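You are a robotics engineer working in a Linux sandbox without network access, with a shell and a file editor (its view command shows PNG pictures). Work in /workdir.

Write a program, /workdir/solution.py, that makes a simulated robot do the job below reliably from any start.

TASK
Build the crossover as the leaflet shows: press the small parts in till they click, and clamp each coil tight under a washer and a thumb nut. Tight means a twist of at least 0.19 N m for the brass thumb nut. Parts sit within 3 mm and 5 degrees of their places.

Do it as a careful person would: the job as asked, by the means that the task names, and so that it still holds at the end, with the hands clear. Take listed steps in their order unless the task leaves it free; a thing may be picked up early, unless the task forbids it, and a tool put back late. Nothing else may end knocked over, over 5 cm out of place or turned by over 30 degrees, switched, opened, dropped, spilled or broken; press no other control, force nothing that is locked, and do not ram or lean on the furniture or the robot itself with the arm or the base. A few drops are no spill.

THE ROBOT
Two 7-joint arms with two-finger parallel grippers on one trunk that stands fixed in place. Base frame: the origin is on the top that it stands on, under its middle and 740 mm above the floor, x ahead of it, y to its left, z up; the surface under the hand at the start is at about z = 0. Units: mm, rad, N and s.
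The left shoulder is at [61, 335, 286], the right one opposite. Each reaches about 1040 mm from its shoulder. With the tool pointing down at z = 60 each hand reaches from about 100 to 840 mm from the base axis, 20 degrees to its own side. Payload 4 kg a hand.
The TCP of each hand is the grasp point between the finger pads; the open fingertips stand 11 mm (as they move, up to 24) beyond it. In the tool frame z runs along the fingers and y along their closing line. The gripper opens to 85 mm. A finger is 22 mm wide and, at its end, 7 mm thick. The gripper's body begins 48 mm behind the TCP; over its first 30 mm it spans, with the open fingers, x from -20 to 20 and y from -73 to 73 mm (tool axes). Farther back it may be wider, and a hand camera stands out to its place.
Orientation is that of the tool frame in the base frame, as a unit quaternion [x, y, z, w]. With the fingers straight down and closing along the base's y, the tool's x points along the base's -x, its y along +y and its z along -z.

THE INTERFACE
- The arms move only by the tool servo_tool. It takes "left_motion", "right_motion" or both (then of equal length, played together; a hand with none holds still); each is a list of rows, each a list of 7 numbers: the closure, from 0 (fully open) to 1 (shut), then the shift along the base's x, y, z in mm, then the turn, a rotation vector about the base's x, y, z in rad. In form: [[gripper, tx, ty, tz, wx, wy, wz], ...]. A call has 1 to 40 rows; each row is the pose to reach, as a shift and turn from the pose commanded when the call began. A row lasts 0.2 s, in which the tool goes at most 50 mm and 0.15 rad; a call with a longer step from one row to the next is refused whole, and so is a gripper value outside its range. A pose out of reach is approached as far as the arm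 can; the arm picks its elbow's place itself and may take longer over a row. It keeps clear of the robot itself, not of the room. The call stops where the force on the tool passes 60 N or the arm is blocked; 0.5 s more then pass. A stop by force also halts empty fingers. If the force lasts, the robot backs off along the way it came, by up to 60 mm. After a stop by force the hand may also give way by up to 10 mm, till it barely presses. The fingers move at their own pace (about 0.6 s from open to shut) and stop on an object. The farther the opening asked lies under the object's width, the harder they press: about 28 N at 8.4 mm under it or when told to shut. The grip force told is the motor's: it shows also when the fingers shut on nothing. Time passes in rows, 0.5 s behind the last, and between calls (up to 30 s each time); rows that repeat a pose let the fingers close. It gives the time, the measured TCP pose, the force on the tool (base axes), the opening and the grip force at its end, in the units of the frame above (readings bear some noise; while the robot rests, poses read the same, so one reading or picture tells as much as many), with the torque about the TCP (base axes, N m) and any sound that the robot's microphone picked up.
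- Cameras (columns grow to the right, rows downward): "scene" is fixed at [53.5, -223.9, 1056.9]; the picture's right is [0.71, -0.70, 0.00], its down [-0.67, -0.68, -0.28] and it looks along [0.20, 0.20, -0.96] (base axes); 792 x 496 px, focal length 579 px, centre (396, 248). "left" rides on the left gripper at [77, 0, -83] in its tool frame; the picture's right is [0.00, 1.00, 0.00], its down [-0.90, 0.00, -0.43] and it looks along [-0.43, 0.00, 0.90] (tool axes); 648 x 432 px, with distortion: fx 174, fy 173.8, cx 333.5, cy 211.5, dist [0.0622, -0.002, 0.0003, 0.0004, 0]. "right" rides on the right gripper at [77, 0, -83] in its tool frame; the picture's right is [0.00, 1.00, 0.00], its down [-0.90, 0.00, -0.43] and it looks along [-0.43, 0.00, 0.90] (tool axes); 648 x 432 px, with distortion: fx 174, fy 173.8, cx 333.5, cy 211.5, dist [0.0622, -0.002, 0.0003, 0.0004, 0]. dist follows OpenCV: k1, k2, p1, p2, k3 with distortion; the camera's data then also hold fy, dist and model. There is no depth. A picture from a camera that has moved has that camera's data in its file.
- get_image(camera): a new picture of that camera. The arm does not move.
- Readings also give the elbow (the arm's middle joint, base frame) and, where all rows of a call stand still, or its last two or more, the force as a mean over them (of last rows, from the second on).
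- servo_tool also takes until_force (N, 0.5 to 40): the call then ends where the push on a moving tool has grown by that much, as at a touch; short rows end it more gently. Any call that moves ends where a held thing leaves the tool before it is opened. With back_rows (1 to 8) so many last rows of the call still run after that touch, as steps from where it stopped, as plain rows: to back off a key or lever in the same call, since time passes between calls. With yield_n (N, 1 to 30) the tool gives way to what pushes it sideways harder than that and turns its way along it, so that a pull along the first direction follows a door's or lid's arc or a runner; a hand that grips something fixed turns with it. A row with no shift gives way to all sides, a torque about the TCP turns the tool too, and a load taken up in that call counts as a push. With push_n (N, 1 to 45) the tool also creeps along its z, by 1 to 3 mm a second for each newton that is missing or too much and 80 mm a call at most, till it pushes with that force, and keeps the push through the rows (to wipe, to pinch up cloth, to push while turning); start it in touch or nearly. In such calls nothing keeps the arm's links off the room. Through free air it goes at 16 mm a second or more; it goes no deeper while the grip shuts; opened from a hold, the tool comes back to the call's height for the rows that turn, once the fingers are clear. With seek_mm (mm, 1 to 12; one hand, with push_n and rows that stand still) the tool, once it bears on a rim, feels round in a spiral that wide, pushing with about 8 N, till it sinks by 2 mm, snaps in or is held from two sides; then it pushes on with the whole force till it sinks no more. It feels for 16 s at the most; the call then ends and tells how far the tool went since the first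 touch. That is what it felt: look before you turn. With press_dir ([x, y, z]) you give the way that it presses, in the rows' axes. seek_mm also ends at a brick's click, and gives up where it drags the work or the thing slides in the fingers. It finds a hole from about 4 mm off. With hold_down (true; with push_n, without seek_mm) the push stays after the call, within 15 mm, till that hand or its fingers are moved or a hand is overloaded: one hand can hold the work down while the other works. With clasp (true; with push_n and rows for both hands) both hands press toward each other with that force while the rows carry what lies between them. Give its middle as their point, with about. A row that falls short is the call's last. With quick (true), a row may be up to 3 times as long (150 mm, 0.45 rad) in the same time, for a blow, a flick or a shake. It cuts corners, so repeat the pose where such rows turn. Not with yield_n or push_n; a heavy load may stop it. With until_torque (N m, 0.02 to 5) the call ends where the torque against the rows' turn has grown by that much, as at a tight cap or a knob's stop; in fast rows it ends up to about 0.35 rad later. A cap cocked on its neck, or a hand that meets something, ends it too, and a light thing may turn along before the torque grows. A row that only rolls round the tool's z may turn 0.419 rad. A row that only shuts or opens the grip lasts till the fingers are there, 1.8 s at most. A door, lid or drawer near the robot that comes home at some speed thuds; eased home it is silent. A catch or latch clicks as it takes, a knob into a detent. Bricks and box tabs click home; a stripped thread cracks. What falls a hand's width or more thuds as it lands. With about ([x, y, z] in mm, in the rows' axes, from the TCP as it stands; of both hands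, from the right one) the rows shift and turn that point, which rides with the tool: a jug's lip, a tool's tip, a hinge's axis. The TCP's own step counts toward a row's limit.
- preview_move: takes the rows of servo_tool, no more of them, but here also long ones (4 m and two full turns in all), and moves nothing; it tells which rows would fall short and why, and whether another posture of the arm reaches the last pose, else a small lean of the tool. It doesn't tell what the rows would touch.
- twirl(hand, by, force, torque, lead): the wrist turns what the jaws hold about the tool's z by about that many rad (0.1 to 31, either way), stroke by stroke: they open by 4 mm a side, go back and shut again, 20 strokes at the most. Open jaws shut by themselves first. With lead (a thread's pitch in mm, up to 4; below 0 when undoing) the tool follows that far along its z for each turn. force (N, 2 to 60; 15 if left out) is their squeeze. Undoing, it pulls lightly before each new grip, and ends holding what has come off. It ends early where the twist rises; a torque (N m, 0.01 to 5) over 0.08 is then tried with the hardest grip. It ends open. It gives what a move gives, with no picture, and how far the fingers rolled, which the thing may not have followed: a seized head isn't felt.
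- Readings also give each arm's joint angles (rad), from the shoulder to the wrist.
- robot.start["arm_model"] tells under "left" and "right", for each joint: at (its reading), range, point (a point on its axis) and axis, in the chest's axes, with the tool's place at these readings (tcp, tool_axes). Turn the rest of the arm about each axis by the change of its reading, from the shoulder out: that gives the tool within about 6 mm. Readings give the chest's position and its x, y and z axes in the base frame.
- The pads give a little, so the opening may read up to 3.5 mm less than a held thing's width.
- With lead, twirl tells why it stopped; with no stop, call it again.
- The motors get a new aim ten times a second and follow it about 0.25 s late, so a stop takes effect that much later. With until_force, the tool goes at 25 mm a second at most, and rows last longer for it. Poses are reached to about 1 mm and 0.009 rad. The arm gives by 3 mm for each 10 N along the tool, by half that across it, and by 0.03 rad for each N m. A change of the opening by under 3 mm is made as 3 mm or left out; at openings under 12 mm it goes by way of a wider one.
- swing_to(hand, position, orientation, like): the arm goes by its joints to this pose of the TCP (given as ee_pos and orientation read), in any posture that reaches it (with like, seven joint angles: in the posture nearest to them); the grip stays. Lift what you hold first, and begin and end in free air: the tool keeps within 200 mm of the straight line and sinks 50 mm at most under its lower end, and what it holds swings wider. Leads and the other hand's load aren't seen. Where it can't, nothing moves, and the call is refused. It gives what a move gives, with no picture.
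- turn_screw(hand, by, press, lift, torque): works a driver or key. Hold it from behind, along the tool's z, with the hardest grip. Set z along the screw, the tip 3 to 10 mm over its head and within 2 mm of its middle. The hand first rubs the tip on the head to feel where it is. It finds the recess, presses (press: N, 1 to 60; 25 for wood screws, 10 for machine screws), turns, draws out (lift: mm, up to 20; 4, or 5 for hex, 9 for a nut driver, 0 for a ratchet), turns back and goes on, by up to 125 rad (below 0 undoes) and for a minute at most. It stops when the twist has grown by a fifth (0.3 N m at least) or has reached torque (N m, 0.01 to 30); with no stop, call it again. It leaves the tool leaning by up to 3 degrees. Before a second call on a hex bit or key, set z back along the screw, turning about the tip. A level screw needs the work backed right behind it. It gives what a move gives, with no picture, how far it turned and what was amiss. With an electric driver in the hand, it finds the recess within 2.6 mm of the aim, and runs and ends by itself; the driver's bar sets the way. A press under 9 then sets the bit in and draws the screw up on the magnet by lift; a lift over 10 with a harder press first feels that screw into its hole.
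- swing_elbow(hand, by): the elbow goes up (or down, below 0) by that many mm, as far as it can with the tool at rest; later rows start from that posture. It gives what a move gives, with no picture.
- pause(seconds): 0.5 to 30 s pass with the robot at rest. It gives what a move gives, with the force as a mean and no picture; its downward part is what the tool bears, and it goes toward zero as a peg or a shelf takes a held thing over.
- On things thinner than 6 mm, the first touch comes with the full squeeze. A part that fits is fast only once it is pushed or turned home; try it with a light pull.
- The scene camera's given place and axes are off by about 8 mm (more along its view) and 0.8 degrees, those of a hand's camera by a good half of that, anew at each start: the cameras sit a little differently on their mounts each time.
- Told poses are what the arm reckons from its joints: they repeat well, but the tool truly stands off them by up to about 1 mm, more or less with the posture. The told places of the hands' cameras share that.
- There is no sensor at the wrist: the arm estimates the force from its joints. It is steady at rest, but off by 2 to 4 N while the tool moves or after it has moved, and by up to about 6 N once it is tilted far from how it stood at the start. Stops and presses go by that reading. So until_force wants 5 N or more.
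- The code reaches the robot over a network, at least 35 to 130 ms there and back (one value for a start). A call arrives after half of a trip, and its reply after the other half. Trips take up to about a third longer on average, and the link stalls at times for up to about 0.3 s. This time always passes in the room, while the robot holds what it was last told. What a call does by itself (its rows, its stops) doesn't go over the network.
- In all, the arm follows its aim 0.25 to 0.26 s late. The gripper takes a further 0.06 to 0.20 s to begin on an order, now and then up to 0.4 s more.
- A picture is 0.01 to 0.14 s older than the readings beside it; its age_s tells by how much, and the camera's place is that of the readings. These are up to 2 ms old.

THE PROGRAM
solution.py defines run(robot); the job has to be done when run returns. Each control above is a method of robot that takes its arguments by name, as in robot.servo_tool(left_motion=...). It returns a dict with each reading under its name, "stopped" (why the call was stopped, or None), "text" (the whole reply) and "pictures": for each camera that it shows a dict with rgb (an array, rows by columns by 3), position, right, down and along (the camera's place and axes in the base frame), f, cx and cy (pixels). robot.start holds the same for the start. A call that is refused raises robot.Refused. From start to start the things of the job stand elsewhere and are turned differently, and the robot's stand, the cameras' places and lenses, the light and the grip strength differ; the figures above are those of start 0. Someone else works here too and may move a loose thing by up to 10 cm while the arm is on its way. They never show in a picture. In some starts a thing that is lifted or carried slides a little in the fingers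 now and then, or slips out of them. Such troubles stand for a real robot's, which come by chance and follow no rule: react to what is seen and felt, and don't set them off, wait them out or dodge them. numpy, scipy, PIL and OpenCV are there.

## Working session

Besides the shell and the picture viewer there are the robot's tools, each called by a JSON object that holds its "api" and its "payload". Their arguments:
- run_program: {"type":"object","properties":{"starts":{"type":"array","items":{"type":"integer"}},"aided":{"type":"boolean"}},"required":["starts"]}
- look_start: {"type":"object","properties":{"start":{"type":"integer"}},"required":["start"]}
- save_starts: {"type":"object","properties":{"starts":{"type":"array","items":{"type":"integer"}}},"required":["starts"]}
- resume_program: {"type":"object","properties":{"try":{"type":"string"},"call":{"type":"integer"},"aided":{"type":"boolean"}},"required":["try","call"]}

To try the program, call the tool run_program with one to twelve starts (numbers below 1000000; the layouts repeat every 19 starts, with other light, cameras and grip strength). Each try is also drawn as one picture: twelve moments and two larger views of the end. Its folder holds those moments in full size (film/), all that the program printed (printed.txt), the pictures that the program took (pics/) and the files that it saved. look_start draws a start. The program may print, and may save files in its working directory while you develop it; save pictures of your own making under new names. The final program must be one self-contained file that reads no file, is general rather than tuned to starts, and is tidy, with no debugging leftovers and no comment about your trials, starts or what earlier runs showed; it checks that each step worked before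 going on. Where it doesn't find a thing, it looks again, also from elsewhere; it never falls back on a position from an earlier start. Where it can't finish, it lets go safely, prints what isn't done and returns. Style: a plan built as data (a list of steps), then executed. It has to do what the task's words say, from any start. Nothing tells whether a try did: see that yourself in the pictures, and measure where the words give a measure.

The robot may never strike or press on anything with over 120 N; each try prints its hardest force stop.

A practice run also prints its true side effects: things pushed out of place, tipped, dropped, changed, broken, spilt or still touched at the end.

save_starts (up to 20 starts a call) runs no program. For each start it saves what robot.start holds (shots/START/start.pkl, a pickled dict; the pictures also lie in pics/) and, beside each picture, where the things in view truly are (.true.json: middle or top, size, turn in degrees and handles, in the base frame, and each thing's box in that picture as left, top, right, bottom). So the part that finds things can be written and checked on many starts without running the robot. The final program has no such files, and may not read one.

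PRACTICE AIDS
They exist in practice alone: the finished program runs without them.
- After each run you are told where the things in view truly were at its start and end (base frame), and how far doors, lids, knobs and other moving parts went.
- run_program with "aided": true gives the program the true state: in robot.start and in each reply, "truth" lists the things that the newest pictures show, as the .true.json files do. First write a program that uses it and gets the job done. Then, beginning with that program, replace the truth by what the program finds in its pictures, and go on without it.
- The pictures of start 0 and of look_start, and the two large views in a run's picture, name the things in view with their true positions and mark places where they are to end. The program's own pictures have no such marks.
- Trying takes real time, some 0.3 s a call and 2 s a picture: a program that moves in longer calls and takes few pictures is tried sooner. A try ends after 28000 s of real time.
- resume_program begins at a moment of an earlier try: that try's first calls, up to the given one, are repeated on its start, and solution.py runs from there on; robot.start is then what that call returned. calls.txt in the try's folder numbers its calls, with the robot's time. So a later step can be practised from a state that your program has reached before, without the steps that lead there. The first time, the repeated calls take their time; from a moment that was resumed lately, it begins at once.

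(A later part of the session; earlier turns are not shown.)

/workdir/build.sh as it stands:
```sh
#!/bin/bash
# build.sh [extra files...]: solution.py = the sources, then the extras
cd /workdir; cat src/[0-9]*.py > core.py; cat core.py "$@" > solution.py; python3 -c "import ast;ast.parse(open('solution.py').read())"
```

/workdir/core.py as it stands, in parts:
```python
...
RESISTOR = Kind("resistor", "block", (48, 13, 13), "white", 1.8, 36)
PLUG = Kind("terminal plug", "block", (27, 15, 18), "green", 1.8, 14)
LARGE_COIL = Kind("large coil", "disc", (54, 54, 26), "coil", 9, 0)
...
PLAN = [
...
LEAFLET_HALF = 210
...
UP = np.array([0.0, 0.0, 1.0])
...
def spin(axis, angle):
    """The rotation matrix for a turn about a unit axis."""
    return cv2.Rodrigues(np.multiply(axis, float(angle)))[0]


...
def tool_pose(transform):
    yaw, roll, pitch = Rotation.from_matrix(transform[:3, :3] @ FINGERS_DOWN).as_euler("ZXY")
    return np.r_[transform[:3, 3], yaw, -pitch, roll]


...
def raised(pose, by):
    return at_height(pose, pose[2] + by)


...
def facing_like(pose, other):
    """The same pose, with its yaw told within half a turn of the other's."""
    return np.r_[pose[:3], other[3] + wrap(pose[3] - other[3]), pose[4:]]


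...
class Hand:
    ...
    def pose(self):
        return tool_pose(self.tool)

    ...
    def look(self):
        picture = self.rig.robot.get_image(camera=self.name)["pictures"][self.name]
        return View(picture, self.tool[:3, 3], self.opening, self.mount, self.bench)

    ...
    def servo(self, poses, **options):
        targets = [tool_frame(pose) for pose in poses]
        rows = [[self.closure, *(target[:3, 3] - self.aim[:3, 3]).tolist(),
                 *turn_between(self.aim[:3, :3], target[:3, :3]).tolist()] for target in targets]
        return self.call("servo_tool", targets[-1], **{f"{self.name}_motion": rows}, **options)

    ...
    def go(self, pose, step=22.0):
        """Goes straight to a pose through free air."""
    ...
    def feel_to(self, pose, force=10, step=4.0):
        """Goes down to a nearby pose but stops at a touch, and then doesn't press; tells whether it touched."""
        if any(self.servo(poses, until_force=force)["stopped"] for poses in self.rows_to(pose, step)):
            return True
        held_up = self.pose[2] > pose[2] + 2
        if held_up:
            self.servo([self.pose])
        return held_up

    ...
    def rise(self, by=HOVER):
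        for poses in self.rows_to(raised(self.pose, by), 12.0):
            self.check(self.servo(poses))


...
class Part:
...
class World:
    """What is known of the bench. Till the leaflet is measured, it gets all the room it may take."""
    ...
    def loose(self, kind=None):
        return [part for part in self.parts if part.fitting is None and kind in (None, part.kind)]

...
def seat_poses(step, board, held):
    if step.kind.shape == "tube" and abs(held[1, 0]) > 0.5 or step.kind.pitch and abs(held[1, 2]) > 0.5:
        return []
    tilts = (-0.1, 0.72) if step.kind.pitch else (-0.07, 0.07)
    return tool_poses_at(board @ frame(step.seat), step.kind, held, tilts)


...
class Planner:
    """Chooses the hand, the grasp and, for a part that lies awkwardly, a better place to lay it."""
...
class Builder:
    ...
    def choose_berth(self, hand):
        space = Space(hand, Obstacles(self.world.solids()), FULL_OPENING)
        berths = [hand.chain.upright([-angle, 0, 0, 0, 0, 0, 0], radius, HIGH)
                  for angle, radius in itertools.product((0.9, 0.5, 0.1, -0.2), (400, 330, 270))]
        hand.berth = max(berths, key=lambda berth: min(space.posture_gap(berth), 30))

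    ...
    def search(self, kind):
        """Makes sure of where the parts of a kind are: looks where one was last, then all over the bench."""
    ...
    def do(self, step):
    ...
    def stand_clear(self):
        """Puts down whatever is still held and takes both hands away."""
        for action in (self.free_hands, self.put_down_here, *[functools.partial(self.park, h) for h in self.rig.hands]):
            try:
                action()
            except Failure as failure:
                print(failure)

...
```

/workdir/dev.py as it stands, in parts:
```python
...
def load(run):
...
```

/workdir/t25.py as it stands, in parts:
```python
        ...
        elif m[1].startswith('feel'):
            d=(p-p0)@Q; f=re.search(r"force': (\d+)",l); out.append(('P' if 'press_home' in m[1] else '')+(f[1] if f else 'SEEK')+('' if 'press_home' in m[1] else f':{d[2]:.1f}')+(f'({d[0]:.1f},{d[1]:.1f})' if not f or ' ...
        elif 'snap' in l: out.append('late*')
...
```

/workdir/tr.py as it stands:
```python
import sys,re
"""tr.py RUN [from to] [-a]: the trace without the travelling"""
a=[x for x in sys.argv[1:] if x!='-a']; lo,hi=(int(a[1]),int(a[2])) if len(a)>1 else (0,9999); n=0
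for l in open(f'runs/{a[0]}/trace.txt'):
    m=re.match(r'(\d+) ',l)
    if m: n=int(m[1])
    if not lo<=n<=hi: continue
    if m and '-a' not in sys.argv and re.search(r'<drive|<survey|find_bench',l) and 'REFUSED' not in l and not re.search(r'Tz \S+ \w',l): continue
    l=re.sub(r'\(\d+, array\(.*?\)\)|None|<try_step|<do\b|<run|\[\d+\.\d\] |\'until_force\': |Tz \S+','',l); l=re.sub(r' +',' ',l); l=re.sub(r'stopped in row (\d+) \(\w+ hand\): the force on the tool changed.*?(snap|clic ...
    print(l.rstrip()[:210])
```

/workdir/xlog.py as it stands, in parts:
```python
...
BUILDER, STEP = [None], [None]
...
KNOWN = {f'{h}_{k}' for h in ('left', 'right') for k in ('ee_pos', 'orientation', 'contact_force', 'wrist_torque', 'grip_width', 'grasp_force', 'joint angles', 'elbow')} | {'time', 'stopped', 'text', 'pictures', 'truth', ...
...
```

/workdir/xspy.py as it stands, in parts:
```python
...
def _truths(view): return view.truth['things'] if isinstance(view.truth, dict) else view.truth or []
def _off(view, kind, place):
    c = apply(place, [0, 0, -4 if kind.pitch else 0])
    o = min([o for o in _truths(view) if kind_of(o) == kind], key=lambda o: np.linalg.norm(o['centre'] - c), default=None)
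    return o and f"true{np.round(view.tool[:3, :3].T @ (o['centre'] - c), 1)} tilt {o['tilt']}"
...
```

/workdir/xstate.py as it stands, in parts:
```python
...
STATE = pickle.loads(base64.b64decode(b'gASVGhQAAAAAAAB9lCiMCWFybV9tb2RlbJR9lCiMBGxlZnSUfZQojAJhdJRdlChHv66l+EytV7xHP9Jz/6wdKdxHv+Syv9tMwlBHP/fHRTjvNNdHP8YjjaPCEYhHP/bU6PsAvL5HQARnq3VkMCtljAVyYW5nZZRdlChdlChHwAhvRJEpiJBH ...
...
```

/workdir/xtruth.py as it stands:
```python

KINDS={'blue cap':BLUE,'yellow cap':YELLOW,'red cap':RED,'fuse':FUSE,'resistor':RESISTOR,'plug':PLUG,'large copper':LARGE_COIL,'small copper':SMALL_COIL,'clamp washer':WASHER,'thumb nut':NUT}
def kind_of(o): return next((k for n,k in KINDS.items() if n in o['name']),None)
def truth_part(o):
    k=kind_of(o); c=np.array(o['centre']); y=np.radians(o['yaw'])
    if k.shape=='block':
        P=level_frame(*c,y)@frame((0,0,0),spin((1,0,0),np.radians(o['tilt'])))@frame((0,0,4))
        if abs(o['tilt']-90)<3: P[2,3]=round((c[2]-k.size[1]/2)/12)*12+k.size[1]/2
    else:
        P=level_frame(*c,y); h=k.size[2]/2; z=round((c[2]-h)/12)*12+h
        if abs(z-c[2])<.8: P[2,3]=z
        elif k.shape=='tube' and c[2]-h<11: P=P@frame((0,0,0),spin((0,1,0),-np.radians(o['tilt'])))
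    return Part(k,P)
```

```bash
cd /workdir; n=$(grep -m1 '^-- 4 ' runs/025_start33/trace.txt | awk '{print $NF}'); python3 tr.py 025_start33 $n 300 | grep -v -E 'go<rise|go<pick|rise<pick' | cut -c1-165
```

```text
149 282.1 r set_opening<let_go<press_in -> [351.9 200.2 37. 0. 0.66 -0. ] j7 1.0 w 56.8 F [-1.5, 1.3, 1.0]
-- 4 resistor t=282 view 32 call 149
150 283.9 r rise<free_hands -> [352.5 199.2 104.7 0. 0.66 0. ] j7 1.1 w 56.8 F [0.6, 1.2, 1.3]
 pick left at [ 200. -173. 6.] yaw/tilt [-1.76 0. ] w 13 rank 5.0 rest [ 220. -161.]
 UPDATE 1 1.7s 191MB ['resistor']
159 307.5 l feel_to<pick {10} -> [ 198. -176.9 25.7 -1.8 -0. 0. ] j7 -2.6 w 26.9 F [0.5, -0.3, 0.3]
160 308.6 l set_opening<grips<pick -> [ 198. -176.8 25.7 -1.8 -0. 0. ] j7 -2.6 w 13.3 F [0.5, -0.3, 0.4]
165 323.5 l feel_to<lay_down {8} -> [ 219.3 -161.4 25.7 1.58 -0. -0. ] j7 0.3 w 12.8 F [-0.6, 0.1, 1.3]
166 324.5 l set_opening<let_go<lay_down -> [ 219.5 -161.5 25.2 1.57 -0. -0. ] j7 0.3 w 21.9 F [-0.2, -0.1, 0.2]
167 325.9 l rise<lay_down -> [ 219.7 -161.6 61.4 1.57 -0. -0. ] j7 0.3 w 21.9 F [0.6, -0.3, -1.4]
168 327.2 l rise<free_hands -> [ 219.6 -161.2 105.4 1.57 -0. -0. ] j7 0.3 w 21.9 F [0.9, 0.6, -1.2]
 pick left at [ 220. -161. 6.] yaw/tilt [ 0. -0.92] w 48 rank 3.9 rest
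 UPDATE 1 1.0s 191MB []
174 340.1 l feel_to<pick {10} -> [ 229.2 -162.1 23.5 0. -0.92 -0. ] j7 2.5 w 62.1 F [0.9, -0.3, 1.5]
175 341.8 l set_opening<grips<pick -> [ 229.3 -161.7 23.4 -0.01 -0.92 -0. ] j7 2.5 w 47.9 F [0.4, -0.9, 0.1]
 CARRIED resistor [0. 0. 0.] true[-0.2 -0.3 -2.2] tilt 0
181 356.6 l go<over_seat<feel_in -> [395. 36.7 50. -3.14 0.65 0. ] j7 -0.4 w 47.9 F [0.0, 0.0, 0.1]
 GOAL resistor [394.57, 36.99, 38.15, -3.14, 0.65, 0.0]
182 358.3 l feel_to<feel_in<press_in {10} -> [394.1 37. 44.4 3.14 0.65 0. ] j7 -0.4 w 47.9 F [0.1, 0.1, 1.4] TOUCH
183 360.0 l feel_to<feel_in<press_in {20} -> [394.4 37.9 43.4 3.14 0.66 0. ] j7 -0.4 w 47.9 F [-0.7, 0.3, 2.7] TOUCH
184 360.9 l set_opening<let_go<press_in -> [394.9 37.1 42.7 3.14 0.65 -0. ] j7 -0.4 w 56.8 F [-0.6, 0.6, 0.0]
185 362.1 l rise<press_in -> [395.5 35.7 69.4 3.14 0.64 -0.01] j7 -0.4 w 56.8 F [1.0, 0.5, -2.7]
186 363.7 l go<fingertips_click<press_in -> [377.9 37.7 81.3 3.14 -0.01 0. ] j7 -0.6 w 0.0 F [0.0, -0.3, -0.5]
187 364.4 l go<fingertips_click<press_in -> [377.8 36.9 68.2 3.14 -0. -0. ] j7 -0.6 w 0.0 F [0.3, -0.4, 1.1]
188 365.2 l go<fingertips_click<press_in -> [377.1 38. 69. 3.14 -0.01 -0. ] j7 -0.6 w 0.0 F [0.3, -0.4, 0.6]
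189 369.2 l feel_to<fingertips_click<press_in {24} -> [377.5 38. 45. 3.14 -0. -0. ] j7 -0.6 w 0.0 F [-0.4, 0.3, 0.8]
190 370.5 l feel_to<fingertips_click<press_in {36} -> [377.5 38. 45. 3.14 -0. -0. ] j7 -0.6 w 0.0 F [-3.3, 3.2, 14.9]
191 371.3 l feel_to<fingertips_click<press_in -> [377.5 38. 45. 3.14 -0. -0. ] j7 -0.6 w 0.0 F [-0.3, 0.2, -0.2]
192 372.3 l go<fingertips_click<press_in -> [376.9 38.2 82.4 3.14 -0.01 -0. ] j7 -0.6 w 0.0 F [1.7, 1.0, -1.7]
193 374.0 l go<press_in -> [394.7 38.6 80.1 -3.14 0.65 0. ] j7 -0.4 w 56.4 F [2.0, 0.2, 0.2]
194 376.6 l feel_to<press_in {10} -> [394.5 37.8 43.5 -3.14 0.65 0. ] j7 -0.4 w 56.4 F [0.6, -1.0, -0.4]
195 378.2 l set_opening<grips<press_in -> [394.7 37.8 43.7 -3.14 0.65 0. ] j7 -0.4 w 47.9 F [-0.2, -0.7, -0.9]
TROUBLE the resistor doesn't click in
196 380.0 l rise<free_hands -> [394.2 38.2 105.4 -3.14 0.65 0. ] j7 -0.4 w 47.9 F [0.1, -0.5, -2.0]
199 393.2 l feel_to<lay_down<free_hands {8} -> [219.7 -51.9 23.1 -1.57 -0.92 0. ] j7 -2.9 w 47.9 F [-1.2, 0.9, 0.9]
200 394.1 l set_opening<let_go<lay_down<free_hands -> [219.7 -52. 23.2 -1.57 -0.92 0. ] j7 -2.9 w 56.8 F [-1.2, 1.1, 1.0]
201 395.5 l rise<lay_down<free_hands -> [220. -52.1 59. -1.57 -0.92 0. ] j7 -2.8 w 56.8 F [-1.8, -0.3, -0.4]
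 pick left at [220. -41. 6.] yaw/tilt [-1.57 -0.92] w 48 rank 4.1 rest
 UPDATE 1 2.2s 191MB ['resistor new[225. -12. 6.]']
207 403.2 l rise<free_hands -> [219.8 -51.9 105.1 -1.57 -0.92 0. ] j7 -2.8 w 62.1 F [-1.4, 0.9, -0.1]
 pick right at [225. -12. 6.] yaw/tilt [-4.56 -0.92] w 48 rank 2.0 rest
 UPDATE 1 2.4s 191MB []
216 429.8 r feel_to<pick {10} -> [223.7 -2.8 29.1 1.73 -0.92 -0. ] j7 -2.8 w 62.1 F [-1.3, -0.8, 4.1]
217 431.4 r set_opening<grips<pick -> [223.7 -2.7 29.2 1.73 -0.92 -0. ] j7 -2.8 w 47.9 F [-1.7, -0.1, 4.1]
 CARRIED resistor [0. 0. 0.] true[-0.9 -0.5 -1.4] tilt 0
224 445.2 r go<over_seat<feel_in -> [400.7 38.3 49.6 3.14 0.65 -0. ] j7 -0.5 w 47.9 F [-0.3, -0.7, 0.9]
 GOAL resistor [401.09, 38.05, 37.38, -3.14, 0.65, -0.0]
225 447.0 r feel_to<feel_in<press_in {10} -> [401.1 38.6 43.4 -3.14 0.66 -0. ] j7 -0.5 w 47.9 F [-1.3, 0.9, 3.1] TOUCH
226 448.8 r feel_to<feel_in<press_in {20} -> [406.3 38.5 37.4 3.14 0.66 -0.01] j7 -0.5 w 47.9 F [6.9, -2.3, 16.1]
227 449.6 r feel_to<feel_in<press_in -> [406.6 38.5 37.2 3.14 0.65 -0. ] j7 -0.5 w 47.9 F [0.6, -1.5, 2.5]
228 450.5 r set_opening<let_go<press_in -> [406.2 37.8 36.6 3.14 0.65 -0. ] j7 -0.5 w 56.8 F [-0.9, -1.0, -1.3]
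229 451.7 r rise<press_in -> [406.5 36.6 62.7 3.14 0.65 -0. ] j7 -0.5 w 56.8 F [-1.7, 0.2, -2.1]
230 453.4 r go<fingertips_click<press_in -> [384. 37.4 80.7 3.14 -0.01 0. ] j7 -0.7 w 0.0 F [-0.3, 1.9, -0.2]
231 454.2 r go<fingertips_click<press_in -> [383.6 37.7 67.7 3.14 -0.01 0. ] j7 -0.7 w 0.0 F [-1.5, 2.3, 1.6]
232 458.2 r feel_to<fingertips_click<press_in {24} -> [384.2 38.1 51.4 3.14 -0.01 0. ] j7 -0.7 w 0.0 F [-3.8, -4.6, 21.0]
233 458.9 r feel_to<fingertips_click<press_in -> [384.3 38.1 51.5 3.14 -0.01 0. ] j7 -0.7 w 0.0 F [-0.2, -0.5, 6.0]
234 461.5 r feel_to<fingertips_click<press_in {36} -> [384.3 38.2 51.3 3.14 -0.01 -0. ] j7 -0.7 w 0.0 F [-5.1, -6.4, 30.5]
235 462.3 r feel_to<fingertips_click<press_in -> [384.3 38.2 51.5 3.14 -0.01 -0. ] j7 -0.7 w 0.0 F [-1.5, 0.3, 3.3]
236 463.2 r go<fingertips_click<press_in -> [383.5 37.3 80.9 -3.14 -0.01 0. ] j7 -0.7 w 0.0 F [-2.1, 0.9, -0.5]
237 464.0 r go<fingertips_click<press_in -> [384.8 38.8 81.6 3.14 0. -0. ] j7 -0.7 w 0.0 F [0.5, 0.6, -1.8]
238 465.9 r go<press_in -> [406.9 38.5 72.9 3.13 0.66 -0. ] j7 -0.5 w 56.8 F [-0.8, 0.4, -0.7]
239 468.3 r feel_to<press_in {10} -> [407. 39. 37.1 3.13 0.66 -0. ] j7 -0.5 w 56.8 F [1.7, -0.9, -0.3]
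240 469.9 r set_opening<grips<press_in -> [407.1 39.1 37.2 3.13 0.66 -0. ] j7 -0.5 w 47.9 F [1.3, -0.8, 0.9]
TROUBLE the resistor doesn't click in
241 471.7 r rise<free_hands -> [407.3 39.8 104.7 3.13 0.66 -0. ] j7 -0.6 w 47.9 F [-0.2, -0.3, -0.5]
246 487.4 r feel_to<lay_down<free_hands {8} -> [225.2 -50.6 28.7 -1.05 -0.92 -0. ] j7 0.2 w 47.9 F [-0.6, 0.7, 2.3]
247 488.6 r set_opening<let_go<lay_down<free_hands -> [225.2 -50.6 28.6 -1.05 -0.92 -0. ] j7 0.2 w 56.8 F [-0.8, 0.6, 0.7]
248 489.8 r rise<lay_down<free_hands -> [225. -51.3 64.2 -1.05 -0.92 -0. ] j7 0.1 w 56.8 F [0.3, 0.3, -0.4]
 pick right at [220. -41. 6.] yaw/tilt [-1.05 -0.92] w 48 rank 4.1 rest
 UPDATE 1 1.1s 191MB ['resistor new[209. -23. 6.]']
254 496.0 r rise<free_hands -> [224.1 -51. 105.5 -1.05 -0.92 -0. ] j7 -0.1 w 62.1 F [-0.7, 0.1, 1.9]
 pick right at [209. -23. 6.] yaw/tilt [-4.19 -0.92] w 48 rank 2.3 rest
 UPDATE 1 2.1s 191MB []
263 519.4 r feel_to<pick {10} -> [205. -15.6 23.4 2.1 -0.92 0.01] j7 -2.8 w 62.1 F [0.4, 0.4, 0.8]
264 520.9 r set_opening<grips<pick -> [205. -15.4 22.9 2.1 -0.92 -0. ] j7 -2.8 w 47.9 F [0.0, 0.7, 0.0]
TROUBLE there is no way to bring the resistor to R2
266 523.5 r rise<free_hands -> [205.3 -15.6 105.4 2.1 -0.92 -0. ] j7 -2.7 w 47.9 F [0.0, -1.3, 0.5]
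267 558.1 r feel_to<put_down_here<stand_clear {8} -> [204.9 -15.6 26.8 2.1 -0.92 -0. ] j7 -2.8 w 47.9 F [0.5, -0.5, 0.7]
268 559.4 r feel_to<put_down_here<stand_clear {8} -> [204.7 -15.1 22.9 2.1 -0.92 -0. ] j7 -2.8 w 47.9 F [-1.2, 1.7, 2.6] TOUCH
269 560.5 r set_opening<let_go<put_down_here<stand_clear -> [205.3 -16. 22.8 2.1 -0.92 -0. ] j7 -2.8 w 56.8 F [-1.9, 1.6, 1.9]
270 561.7 r rise<put_down_here<stand_clear -> [206. -17. 58.5 2.1 -0.92 -0. ] j7 -2.8 w 56.8 F [0.0, 2.7, 1.0]
TROUBLE the right hand has no way out of the other's way
```

```bash
cd /workdir; cat > t33.py <<'EOF'
import re,glob,sys,numpy as np
"""t33.py PREFIX word...: one line for each insertion"""
for f in sorted(glob.glob(f'runs/{sys.argv[1]}_*/trace.txt')):
    cur=None; n=0
    def out():
        if cur and any(w in cur for w in sys.argv[2:]): print(f.split('/')[1][9:],cur)
    for l in open(f):
        m=re.match(r'(\d+) ',l)
        if m: n=int(m[1])
        if 'CARRIED' in l: out(); cur=f"{n} "+re.sub(r' +',' ',l.strip()[8:]).replace('[0. 0. 0.]','-'); g=None
        elif 'GOAL' in l: g=eval(l[l.index('['):])
        elif l.startswith('--') or 'pick ' in l[:10]: out(); cur=None
        elif cur and 'TROUBLE' in l: cur+=' !!'+l[12:].strip()[-22:]
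        elif cur and g and 'until_force' in l and ('<feel_in' in l or 'fingertips' in l):
            p=np.array(l[l.index('-> [')+4:].split(']')[0].split(),float); F=re.search(r"until_force': (\d+)",l)[1]
            d=(p[:2]-g[:2])@np.array([[np.cos(g[3]),-np.sin(g[3])],[np.sin(g[3]),np.cos(g[3])]])
            cur+=(f' P{F}' if 'fingertips' in l else f' {F}:{p[2]-g[2]:.1f}'+(f'({d[0]:.1f},{d[1]:.1f})' if np.abs(d).max()>.9 else ''))+'*'*('snap' in l)
    out()
EOF
python3 t33.py 025 resistor plug | sed 's/terminal //'
```

```text
31 160 resistor - true[-0.4 0.7 0.3] tilt 0 10:8.0 20:1.3*
31 194 resistor - true[-0.2 -0.7 -0.2] tilt 0 10:5.4 20:1.1*
31 238 plug - true[-0.7 0.8 -0.7] tilt 1 10:6.7 20:-0.5*
32 183 resistor - true[-1. -0.4 0.6] tilt 1 10:7.5 20:0.3*
32 217 resistor - true[-1.3 -0.3 -0.1] tilt 1 10:6.5 20:6.2 10:7.5(2.4,0.1) 20:7.4(2.5,0.1) 10:7.2(-1.8,-0.0) 20:7.2(-2.2,0.1) 10:6.6(-0.4,1.4) 20:6.7(-0.4,1.5) 10:5.9 20:1.0 P24*
32 298 plug - true[-0.8 -0.5 0.2] tilt 1 10:6.9 20:-0.2*
32 373 plug - true[ 0.1 -0.4 -0.5] tilt 0 10:6.4 20:-3.5*
33 143 resistor - true[-1.7 -1. 0.1] tilt 0 10:6.2 20:0.5(-0.2,1.2)*
33 179 resistor - true[-0.2 -0.3 -2.2] tilt 0 10:6.2 20:5.2(0.2,-0.9) P24 P36 !!istor doesn't click in
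33 222 resistor - true[-0.9 -0.5 -1.4] tilt 0 10:6.0 20:0.0(-5.2,-0.4) P24 P36 !!istor doesn't click in
34 199 resistor - true[0.7 0.7 2.8] tilt 1 10:7.7 20:0.6*
34 220 resistor - true[0.9 0.3 0.3] tilt 0 10:6.6 20:1.1*
34 279 plug - true[-1.4 -0.1 -0.9] tilt 0 10:5.6 20:-0.9*
34 317 plug - true[ 0.8 0.2 -0.7] tilt 1 10:5.8 20:-1.2*
35 159 resistor - true[ 0.5 -0. 0.1] tilt 0 10:6.7 20:-0.2*
35 209 resistor - true[ 0.5 -0.1 -0.4] tilt 0 10:6.1 20:6.0 10:6.4 20:5.7 10:7.4(-3.3,-0.1) 20:7.2(-3.6,-0.1) 10:7.1(-0.5,1.5) 20:6.9(-0.6,1.6) 10:3.9 20:-1.2*
35 284 plug - true[ 0.9 0.2 -0.2] tilt 1 10:6.7 20:-0.3*
35 321 plug - true[-0.7 0.3 2.6] tilt 1 10:9.4 20:1.5(-1.9,0.6)*
36 163 resistor - true[ 0.7 -0.3 0.9] tilt 0 10:6.3 20:-0.4*
36 201 resistor - true[-0.9 -0.5 -0.6] tilt 0 10:5.9 20:0.8 P24*
36 249 plug - true[ 0.3 -0.2 -0.1] tilt 0 10:4.8 20:-1.1*
36 282 plug - true[ 1.3 -0.5 -1.2] tilt 0 10:4.7 20:-1.2*
37 140 resistor - true[-0.4 0.1 -0.5] tilt 0 10:6.4 20:1.5 P24*
37 179 resistor - true[-0.1 0.3 -1.3] tilt 0 10:6.1 20:0.4 P24*
37 227 plug - true[-0. -0.3 -0.3] tilt 1 10:6.4 20:-0.3*
37 265 plug - true[-0.7 0.2 -0.7] tilt 0 10:7.0 20:-0.3*
38 249 resistor - true[-1.2 -0.6 -0.6] tilt 0 10:5.9 20:0.2*
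38 288 resistor - true[-0.4 0. 1.2] tilt 1 10:9.1(-1.7,0.5) 20:-0.4(-1.7,-0.2)*
38 348 plug [1.6 0. 2. ] true[ 0.1 0.6 -1. ] tilt 2 10:6.7 20:6.8 10:7.4(0.9,1.1) 20:7.2 10:7.8(-2.0,0.1) 20:7.7(-1.9,0.2) 10:7.5(-0.1,1.7) 20:7.6(0.2,1.7) 10:5.3(-0.0,-1.1) 20:-0.4(-0.1,-1.0)*
38 404 plug - true[-0.6 -0.3 1.8] tilt 0 10:7.4(-1.5,0.5) 20:0.4(-1.8,0.5)*
39 194 resistor - true[-0.2 0. -0.3] tilt 0 10:7.4 20:7.0 10:7.3(1.4,-0.0) 20:6.9(1.3,0.3) 10:7.8(-2.8,-0.2) 20:7.8(-2.4,-0.5) 10:6.9(-0.0,1.1) 20:-0.2*
39 240 resistor - true[-0.7 -0.2 -0.6] tilt 0 10:6.3 20:0.4*
39 288 plug - true[-0.2 0.3 0.2] tilt 0 10:6.6 20:-0.4*
39 329 plug - true[1.5 1.3 2.2] tilt 2 10:7.7 20:2.2*
40 157 resistor - true[-0.1 0.2 -0.2] tilt 5 10:7.5 20:2.8(-1.9,0.8) P24 P36 !!istor doesn't click in
40 219 resistor - true[-0.3 -0.8 -0.8] tilt 0 10:6.6 20:0.9*
40 258 resistor - true[-0. -0.7 1.4] tilt 2 10:9.0 20:7.2 10:3.6(3.2,-0.1) 20:3.0(2.8,-0.0) P24 P36 !!istor doesn't click in
40 338 resistor - true[-0.3 -0.3 0.6] tilt 1 10:6.9 20:6.5 10:6.6 20:0.3*
40 390 plug - true[-0.5 -0.6 0.4] tilt 0 10:5.1 20:-0.4*
40 431 plug - true[ 0.9 -0.3 -0.4] tilt 1 10:5.4 20:-0.4*
41 172 resistor - true[-0.4 -0.5 0.3] tilt 0 10:4.9 20:0.4*
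41 210 resistor - true[ 0.3 -0.6 -0.4] tilt 1 10:7.0 20:0.5*
41 356 plug - true[-0.2 -0.4 -0. ] tilt 0 10:5.9 20:-0.8*
41 395 plug - true[-1.1 -0.4 -0.6] tilt 0 10:4.7 20:-0.7*
42 160 resistor - true[-1.5 0.2 -0.6] tilt 0 10:4.0 20:1.4 P24*
42 198 resistor - true[ 0.3 -0.8 -1.9] tilt 0 10:7.4 20:7.3(-1.0,0.2) 10:6.8(1.1,-0.2) 20:0.9(0.9,-0.4)*
42 261 plug - true[ 0.3 0.7 -0.1] tilt 0 10:4.8 20:-0.7*
42 298 plug - true[ 0.6 -1.6 -1.5] tilt 1 10:6.6 20:-0.2*
```

```bash
cd /workdir; cat > xres.py <<'EOF'

def resume_builder(robot, log):
    robot.start.setdefault('arm_model', log['arm_model'])
    b = Builder(robot)
    for h in b.rig.hands: (h.mount, h.board), h.bench = log['cal'][h.name], log['bench'][h.name]
    b.world = World(b.rig.hands[0].board); b.planner = Planner(b.rig, b.world)
    for h in b.rig.hands: b.choose_berth(h)
    b.world.leaflet, b.world.leaflet_half = log['leaflet'], LEAFLET_HALF + 6
    kinds = {s.kind.name: s.kind for s in PLAN}
    for name, place, fitting in log['parts']:
        p = Part(kinds[name], place); p.fitting = fitting; b.world.parts.append(p)
    if log['part']:
        h = next(h for h in b.rig.hands if h.name == log['hand']); h.held = log['held']; h.closure = 1.0
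        h.part = min(b.world.loose(kinds[log['part']]), key=lambda p: np.linalg.norm(p.middle - log['taken'])); h.origin = h.part.place
    STEP[0] = log['step']
    return b
def _run(robot):
    b = resume_builder(robot, STATE)
    try:
        for step in PLAN[STATE['step']:STATE['until']]: b.do(step)
    except Failure as t: print('Stopped', t)
    b.stand_clear()
EOF
cat > mkres.py <<'EOF'
"""mkres.py RUN CALL [UNTIL]: writes xstate.py, the state of a run at its first picture from that call on"""
import pickle,sys,base64
L=pickle.load(open(f'runs/{sys.argv[1]}/log.pkl','rb')); call=int(sys.argv[2])
V=L['views']; i=next((i for i,v in enumerate(V) if v.get('call',0)>=call),len(V)-1); v=V[i]
d=dict(arm_model=L['start']['arm_model'],cal=L['cal'],bench=L['bench'],leaflet=L['leaflet'],parts=v['parts'],step=v['step'],call=call,until=int(sys.argv[3]) if len(sys.argv)>3 else 99,
       part=v['part'] if v['call']==call else None,hand=v['hand'],held=v['held'],taken=V[i-1]['tool'][:3,3])
print('from view at call',v.get('call'),'step',v['step'],v['caller'],d['part'])
open('xstate.py','w').write(f"\nimport pickle,base64\nSTATE = pickle.loads(base64.b64decode({base64.b64encode(pickle.dumps(d))!r}))\n_N[0] = STATE['call']\n")
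EOF
cat > xexp.py <<'EOF'

def _run(robot):
    b = resume_builder(robot, STATE); step = PLAN[STATE['step']]; hand = next(h for h in b.rig.hands if h.part)
    seat = min(seat_poses(step, hand.board, hand.held), key=lambda p: np.linalg.norm(p[:2] - hand.pose[:2]))
    seat = facing_like(seat, hand.pose); Q = spin(UP, seat[3])
    def rel(): return np.round((hand.pose[:3] - seat[:3]) @ Q, 1).tolist()
    for shift in [(0, 0), (0, 1.5), (2, 0), (-2, 0), (2, 2), (-3, -1), (3.5, 0), (0, -3), (0, 0)]:
        goal = np.r_[seat[:3] + Q @ (*shift, 0), seat[3:]]
        hand.go(raised(goal, 12)); hand.feel_to(raised(goal, -1), 8, step=2.5); a = rel(); t = b.rig.readings['time']
        r = hand.servo([tool_pose(hand.aim)] * 2, push_n=10, seek_mm=4, press_dir=[0, 0, -1]); hand.aim = hand.tool
        c = rel(); t = r['time'] - t; b.rig.clicked and print('CLICK')
        hand.rise(9); v = hand.look()
        print(shift, a, '->', c, f'{t:.0f}s', r['stopped'], [k for k in r if k not in KNOWN and 'mean' not in k and 'allow' not in k], _off(v, step.kind, v.tool @ hand.held),
              [(o['centre'], o['tilt']) for o in _truths(v) if o['name'] == 'crossover board'])
EOF
python3 mkres.py 025_start35 210; sed -n '208,212p' runs/025_start35/calls.txt | cut -c1-150; ./build.sh xtruth.py xlog.py xspy.py xres.py xstate.py xexp.py
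```

```text
from view at call 210 step 4 over_seat resistor
208 412.1 s swing_to
209 413.1 s servo_tool
210 413.2 s get_image
211 414.0 s servo_tool
212 415.9 s servo_tool
```

```bash
cd /workdir && ls && wc -l src/* && cat build.sh && cat src/00_head* src/10_job* src/20_geom*
```

```text
ba.py
build.sh
cam0.py
cams4.pkl
core.py
dev.py
ed.py
fake.py
fk.sh
lint.py
mkres.py
mont.py
p15.sh
pics
runs
scams.pkl
shots
solution.py
src
src_bak1
src_bak2
start0
t1.py
t10.py
t11.py
t12.py
t13.py
t14.py
t15.py
t16.py
t17.py
t18.py
t19.py
t2.py
t20.py
t21.py
t22.py
t23.py
t24.py
t25.py
t26.py
t27.py
t28.py
t29.py
t3.py
t30.py
t31.py
t32.py
t33.py
t4.py
t5.py
t6.py
t7.py
t8.py
t9.py
tr.py
v
x1.py
x2.py
x3.py
x4.py
x5.py
x6.py
x7.py
x8.py
xaid.py
xarm.py
xexp.py
xlib.py
xlog.py
xres.py
xspy.py
xstate.py
xtruth.py
   15 src/00_head.py
   63 src/10_job.py
  200 src/20_geom.py
  116 src/30_arm.py
  194 src/40_vision.py
  179 src/50_hand.py
   67 src/55_world.py
  308 src/57_parts.py
  278 src/60_plan.py
  379 src/70_build.py
 1799 total
#!/bin/bash
# build.sh [extra files...]: solution.py = the sources, then the extras
cd /workdir; cat src/[0-9]*.py > core.py; cat core.py "$@" > solution.py; python3 -c "import ast;ast.parse(open('solution.py').read())"
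"""Builds the loudspeaker crossover that the leaflet shows.

The hand cameras find the board, calibrate themselves on its print and find the loose parts.
Every path is tried on a model of the arm and the bench before it is driven. Units: mm, rad, N.
"""
import functools
import itertools
from collections import Counter, namedtuple

import cv2
import numpy as np
from scipy.optimize import least_squares, linear_sum_assignment
from scipy.spatial.distance import cdist
from scipy.spatial.transform import Rotation

# ---------------------------------------------------------------- the job

# A part's own frame: x along it, z up as it sits on the board, the origin in its body's middle.
# grip is how far the fingertips stay above its underside; pitch is the spacing of its pins.
Kind = namedtuple("Kind", "name shape size colour grip pitch")
BLUE = Kind("blue capacitor", "tube", (30, 16, 16), "blue", 5, 0)
YELLOW = Kind("yellow capacitor", "tube", (38, 20, 20), "yellow", 7, 0)
RED = Kind("red capacitor", "tube", (46, 26, 26), "red", 9, 0)
FUSE = Kind("fuse", "tube", (38, 12, 12), "white", 3, 0)
RESISTOR = Kind("resistor", "block", (48, 13, 13), "white", 1.8, 36)
PLUG = Kind("terminal plug", "block", (27, 15, 18), "green", 1.8, 14)
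LARGE_COIL = Kind("large coil", "disc", (54, 54, 26), "coil", 9, 0)
SMALL_COIL = Kind("small coil", "disc", (42, 42, 20), "coil", 6, 0)
WASHER = Kind("washer", "disc", (28, 28, 8), "white", 1.8, 0)
NUT = Kind("thumb nut", "disc", (26, 26, 15), "brass", 4, 0)
PIN_LENGTH = 8
HOLE_RADIUS = 3.8
NUT_HUB = 6
FUSE_CAP = 8
THREAD_PITCH = 1.0
NUT_TORQUE = 0.3

# The leaflet's steps. A seat is the middle of the fitted part in the board's frame: x to the
# right as the print reads, y away from the reader, z above the bench.
Step = namedtuple("Step", "action kind fitting seat")
PLAN = [
    Step("press_in", BLUE, "3.3 uF", (0, -29, 24)),
    Step("press_in", YELLOW, "6.8 uF", (0, 12, 26)),
    Step("press_in", RED, "15 uF", (0, 58, 29)),
    Step("press_in", RESISTOR, "R1", (-80, -21, 27.5)),
    Step("press_in", RESISTOR, "R2", (82, -12, 27.5)),
    Step("press_in", FUSE, "2 A", (82, -58, 22)),
    Step("press_in", PLUG, "IN", (-80, -64, 30)),
    Step("press_in", PLUG, "OUT", (0, -67, 30)),
    Step("slide_on", LARGE_COIL, "left stud", (-80, 38, 25)),
    Step("slide_on", SMALL_COIL, "right stud", (82, 44, 22)),
    Step("slide_on", WASHER, "left stud", (-80, 38, 42)),
    Step("slide_on", WASHER, "right stud", (82, 44, 36)),
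    Step("screw_on", NUT, "left stud", (-80, 38, 53.5)),
    Step("screw_on", NUT, "right stud", (82, 44, 47.5)),
]

# The board's drawing, and the fixed things of its bench, in the board's frame.
BOARD_TOP = 12
BOARD_HALF = (124.3, 84.3)
PRINTED_RINGS = [(-79.3, 37.45, 28.3), (81.35, 43.5, 22.4)]
FITTING_TOPS = {"3.3 uF": 27, "6.8 uF": 28, "15 uF": 31, "2 A": 27, "R1": 21, "R2": 21, "IN": 21, "OUT": 21,
                "left stud": 53, "right stud": 47}
PLATE = (190, 350, -115, 115, 12)
BENCH_BOXES = [  # x from, x to, y from, y to, top
    (-125, 125, -85, 85, BOARD_TOP),
    (-140, -92, -100, -54, 9), (92, 140, -100, -54, 9),
    (-140, -92, 54, 100, 9), (92, 140, 54, 100, 9),
    PLATE,
    (434, 586, -140, 140, 12), (449, 600, -135, 135, 96),  # the next job's rack and its boards
    (575, 1500, 145, 400, 280), (620, 1500, -130, 145, 40),
    (-720, -540, -100, 400, 60), (-1500, -720, -100, 400, 280),  # the next bench's tray and tools
    (-3000, 3000, 350, 1000, 3000),  # the wall
]
WORK_AREA = (-520, 450, -420, 345)
LEAFLET_PROFILE = [(-96.5, 0), (38, 265), (66, 265), (96.5, 0)]
LEAFLET_HALF = 210

# ---------------------------------------------------------------- geometry

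UP = np.array([0.0, 0.0, 1.0])
FINGERS_DOWN = np.diag([-1.0, 1.0, -1.0])


def spin(axis, angle):
    """The rotation matrix for a turn about a unit axis."""
    return cv2.Rodrigues(np.multiply(axis, float(angle)))[0]


def frame(position, rotation=np.eye(3)):
    result = np.eye(4)
    result[:3, :3], result[:3, 3] = rotation, position
    return result


def level_frame(x, y, z, yaw):
    return frame((x, y, z), spin(UP, yaw))


def nudge(change):
    """A frame from a shift and a rotation vector."""
    return frame(change[:3], cv2.Rodrigues(np.array(change[3:6], float))[0])


def apply(transform, points):
    return np.asarray(points, float) @ transform[:3, :3].T + transform[:3, 3]


def inverse(transform):
    return np.linalg.inv(transform)


def turn_between(start, end):
    return cv2.Rodrigues(end @ start.T)[0].ravel()


def wrap(angle):
    return (angle + np.pi) % (2 * np.pi) - np.pi


def unit(vector):
    return vector / np.linalg.norm(vector, axis=-1, keepdims=True)


def ramp(values, zero, one):
    return np.clip((values - zero) / (one - zero), 0, 1)


def heading(vector):
    return np.arctan2(vector[1], vector[0])


def level(angle):
    return np.array([np.cos(angle), np.sin(angle), 0.0])


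def tool_frame(pose):
    """A tool pose is [x, y, z, yaw, tilt, roll]; a positive tilt leans the hand to its camera's side."""
    turn = spin(UP, pose[3]) @ spin((1, 0, 0), pose[5]) @ spin((0, -1, 0), pose[4])
    return frame(pose[:3], turn @ FINGERS_DOWN)


def tool_pose(transform):
    yaw, roll, pitch = Rotation.from_matrix(transform[:3, :3] @ FINGERS_DOWN).as_euler("ZXY")
    return np.r_[transform[:3, 3], yaw, -pitch, roll]


def at_height(pose, z):
    return np.r_[pose[:2], z, pose[3:]]


def raised(pose, by):
    return at_height(pose, pose[2] + by)


def backed(pose, by):
    return np.r_[pose[:3] - by * tool_frame(pose)[:3, 2], pose[3:]]


def facing_like(pose, other):
    """The same pose, with its yaw told within half a turn of the other's."""
    return np.r_[pose[:3], other[3] + wrap(pose[3] - other[3]), pose[4:]]


def between(waypoints, step=22.0, turn=0.13):
    """Closely spaced poses along the waypoints, without the first."""
    poses = []
    for start, end in zip(waypoints, waypoints[1:]):
        change = end - start
        count = np.ceil(max(np.linalg.norm(change[:3]) / step, np.linalg.norm(change[3:]) / turn, 1))
        poses += [start + change * f for f in np.arange(1, count + 1) / count]
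    return poses


def grid(*axes):
    return np.array(list(itertools.product(*axes)), float)


def ring(radius, z, count=32):
    angles = np.arange(count) * 2 * np.pi / count
    return np.c_[radius * np.cos(angles), radius * np.sin(angles), np.full(count, z)]


@functools.cache
def body_points(kind):
    """The corners of a part's body, in its own frame."""
    half = np.array(kind.size) / 2
    if kind.shape == "block":
        return grid(*[(-h, h) for h in half])
    if kind.shape == "disc":
        return np.vstack([ring(half[0], z, 48) for z in (-half[2], half[2])])
    return np.vstack([ring(half[1], x, 24) for x in (-half[0], half[0])])[:, ::-1]


@functools.cache
def symmetries(kind):
    """The turns after which a part is the same again."""
    if kind.shape == "disc":
        flips = (0,) if kind == NUT else (0, 2)
        turns = grid(flips, np.arange(16) / 4)
    else:
        turns = grid(range(4) if kind.shape == "tube" else [0], (0, 2))
    return [frame((0, 0, 0), spin(UP, b) @ spin((1, 0, 0), a)) for a, b in turns * np.pi / 2]


def pin_points(kind, out=PIN_LENGTH):
    return grid((-kind.pitch / 2, kind.pitch / 2), [0], [-kind.size[2] / 2 - out])


def outer_points(kind):
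    return np.vstack([body_points(kind), pin_points(kind)]) if kind.pitch else body_points(kind)


# A solid is convex: rows [normal, offset], each at most the distance to it.

def solid_round(points, normals):
    normals = unit(np.asarray(normals, float))
    return np.c_[normals, -(np.asarray(points) @ normals.T).max(axis=0)]


def moved_solid(solid, transform):
    return solid @ inverse(transform)


ALL_ROUND = np.array([n for n in grid(*[(-1, 0, 1)] * 3) if n.any()])


def box_solid(x0, x1, y0, y1, top, bottom=-50):
    return solid_round(grid((x0, x1), (y0, y1), (bottom, top)), ALL_ROUND)


def column_solid(x, y, radius, top):
    points = np.vstack([ring(radius, z) for z in (-50, top)]) + (x, y, 0)
    return solid_round(points, np.vstack([ring(1, 0, 16), ring(1, 1, 8), [UP]]))


class Obstacles:
    """Solids, and the balls of the other arm. A ball is a row [x, y, z, radius]."""
    FAR = 60.0

    def __init__(self, solids, balls=None):
        self.planes, self.balls = np.vstack(solids), balls
        self.counts = np.array([len(solid) for solid in solids])
        self.starts = np.cumsum(self.counts) - self.counts

    def clearance(self, balls):
        """The smallest gap to these balls, up to FAR."""
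        middles, radii, normals = balls[:, :3], balls[:, 3:], self.planes[:, :3]
        low, high = (middles - radii).min(axis=0), (middles + radii).max(axis=0)
        bounds = (normals @ (high + low) - np.abs(normals) @ (high - low)) / 2 + self.planes[:, 3]
        near = np.maximum.reduceat(bounds, self.starts) < self.FAR
        gap = self.FAR
        if near.any():
            planes, counts = self.planes[np.repeat(near, self.counts)], self.counts[near]
            sides = middles @ planes[:, :3].T + planes[:, 3]
            gap = min(gap, (np.maximum.reduceat(sides, np.cumsum(counts) - counts, axis=1) - radii).min())
        if self.balls is not None:
            gap = min(gap, (cdist(middles, self.balls[:, :3]) - radii - self.balls[:, 3]).min())
        return gap

    def in_sight(self, eye, points):
        """For each point, whether no solid stands between it and the eye."""
        if len(points) > 400:
            return np.concatenate([self.in_sight(eye, half) for half in np.array_split(points, 2)])
        start, end = self.planes @ np.r_[eye, 1], points @ self.planes[:, :3].T + self.planes[:, 3]
        share = start / (start - end + 1e-9)
        enters = np.maximum.reduceat(np.where(start > 0, np.where(end < 0, share, 2), 0), self.starts, axis=1)
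        leaves = np.minimum.reduceat(np.where((start <= 0) & (end > 0), share, 1), self.starts, axis=1)
        return (enters >= leaves).all(axis=1)


def with_radius(points, radius):
    return np.c_[points, np.full(len(points), radius)]


def moved_balls(balls, transform):
    return np.c_[apply(transform, balls[:, :3]), balls[:, 3]]
```

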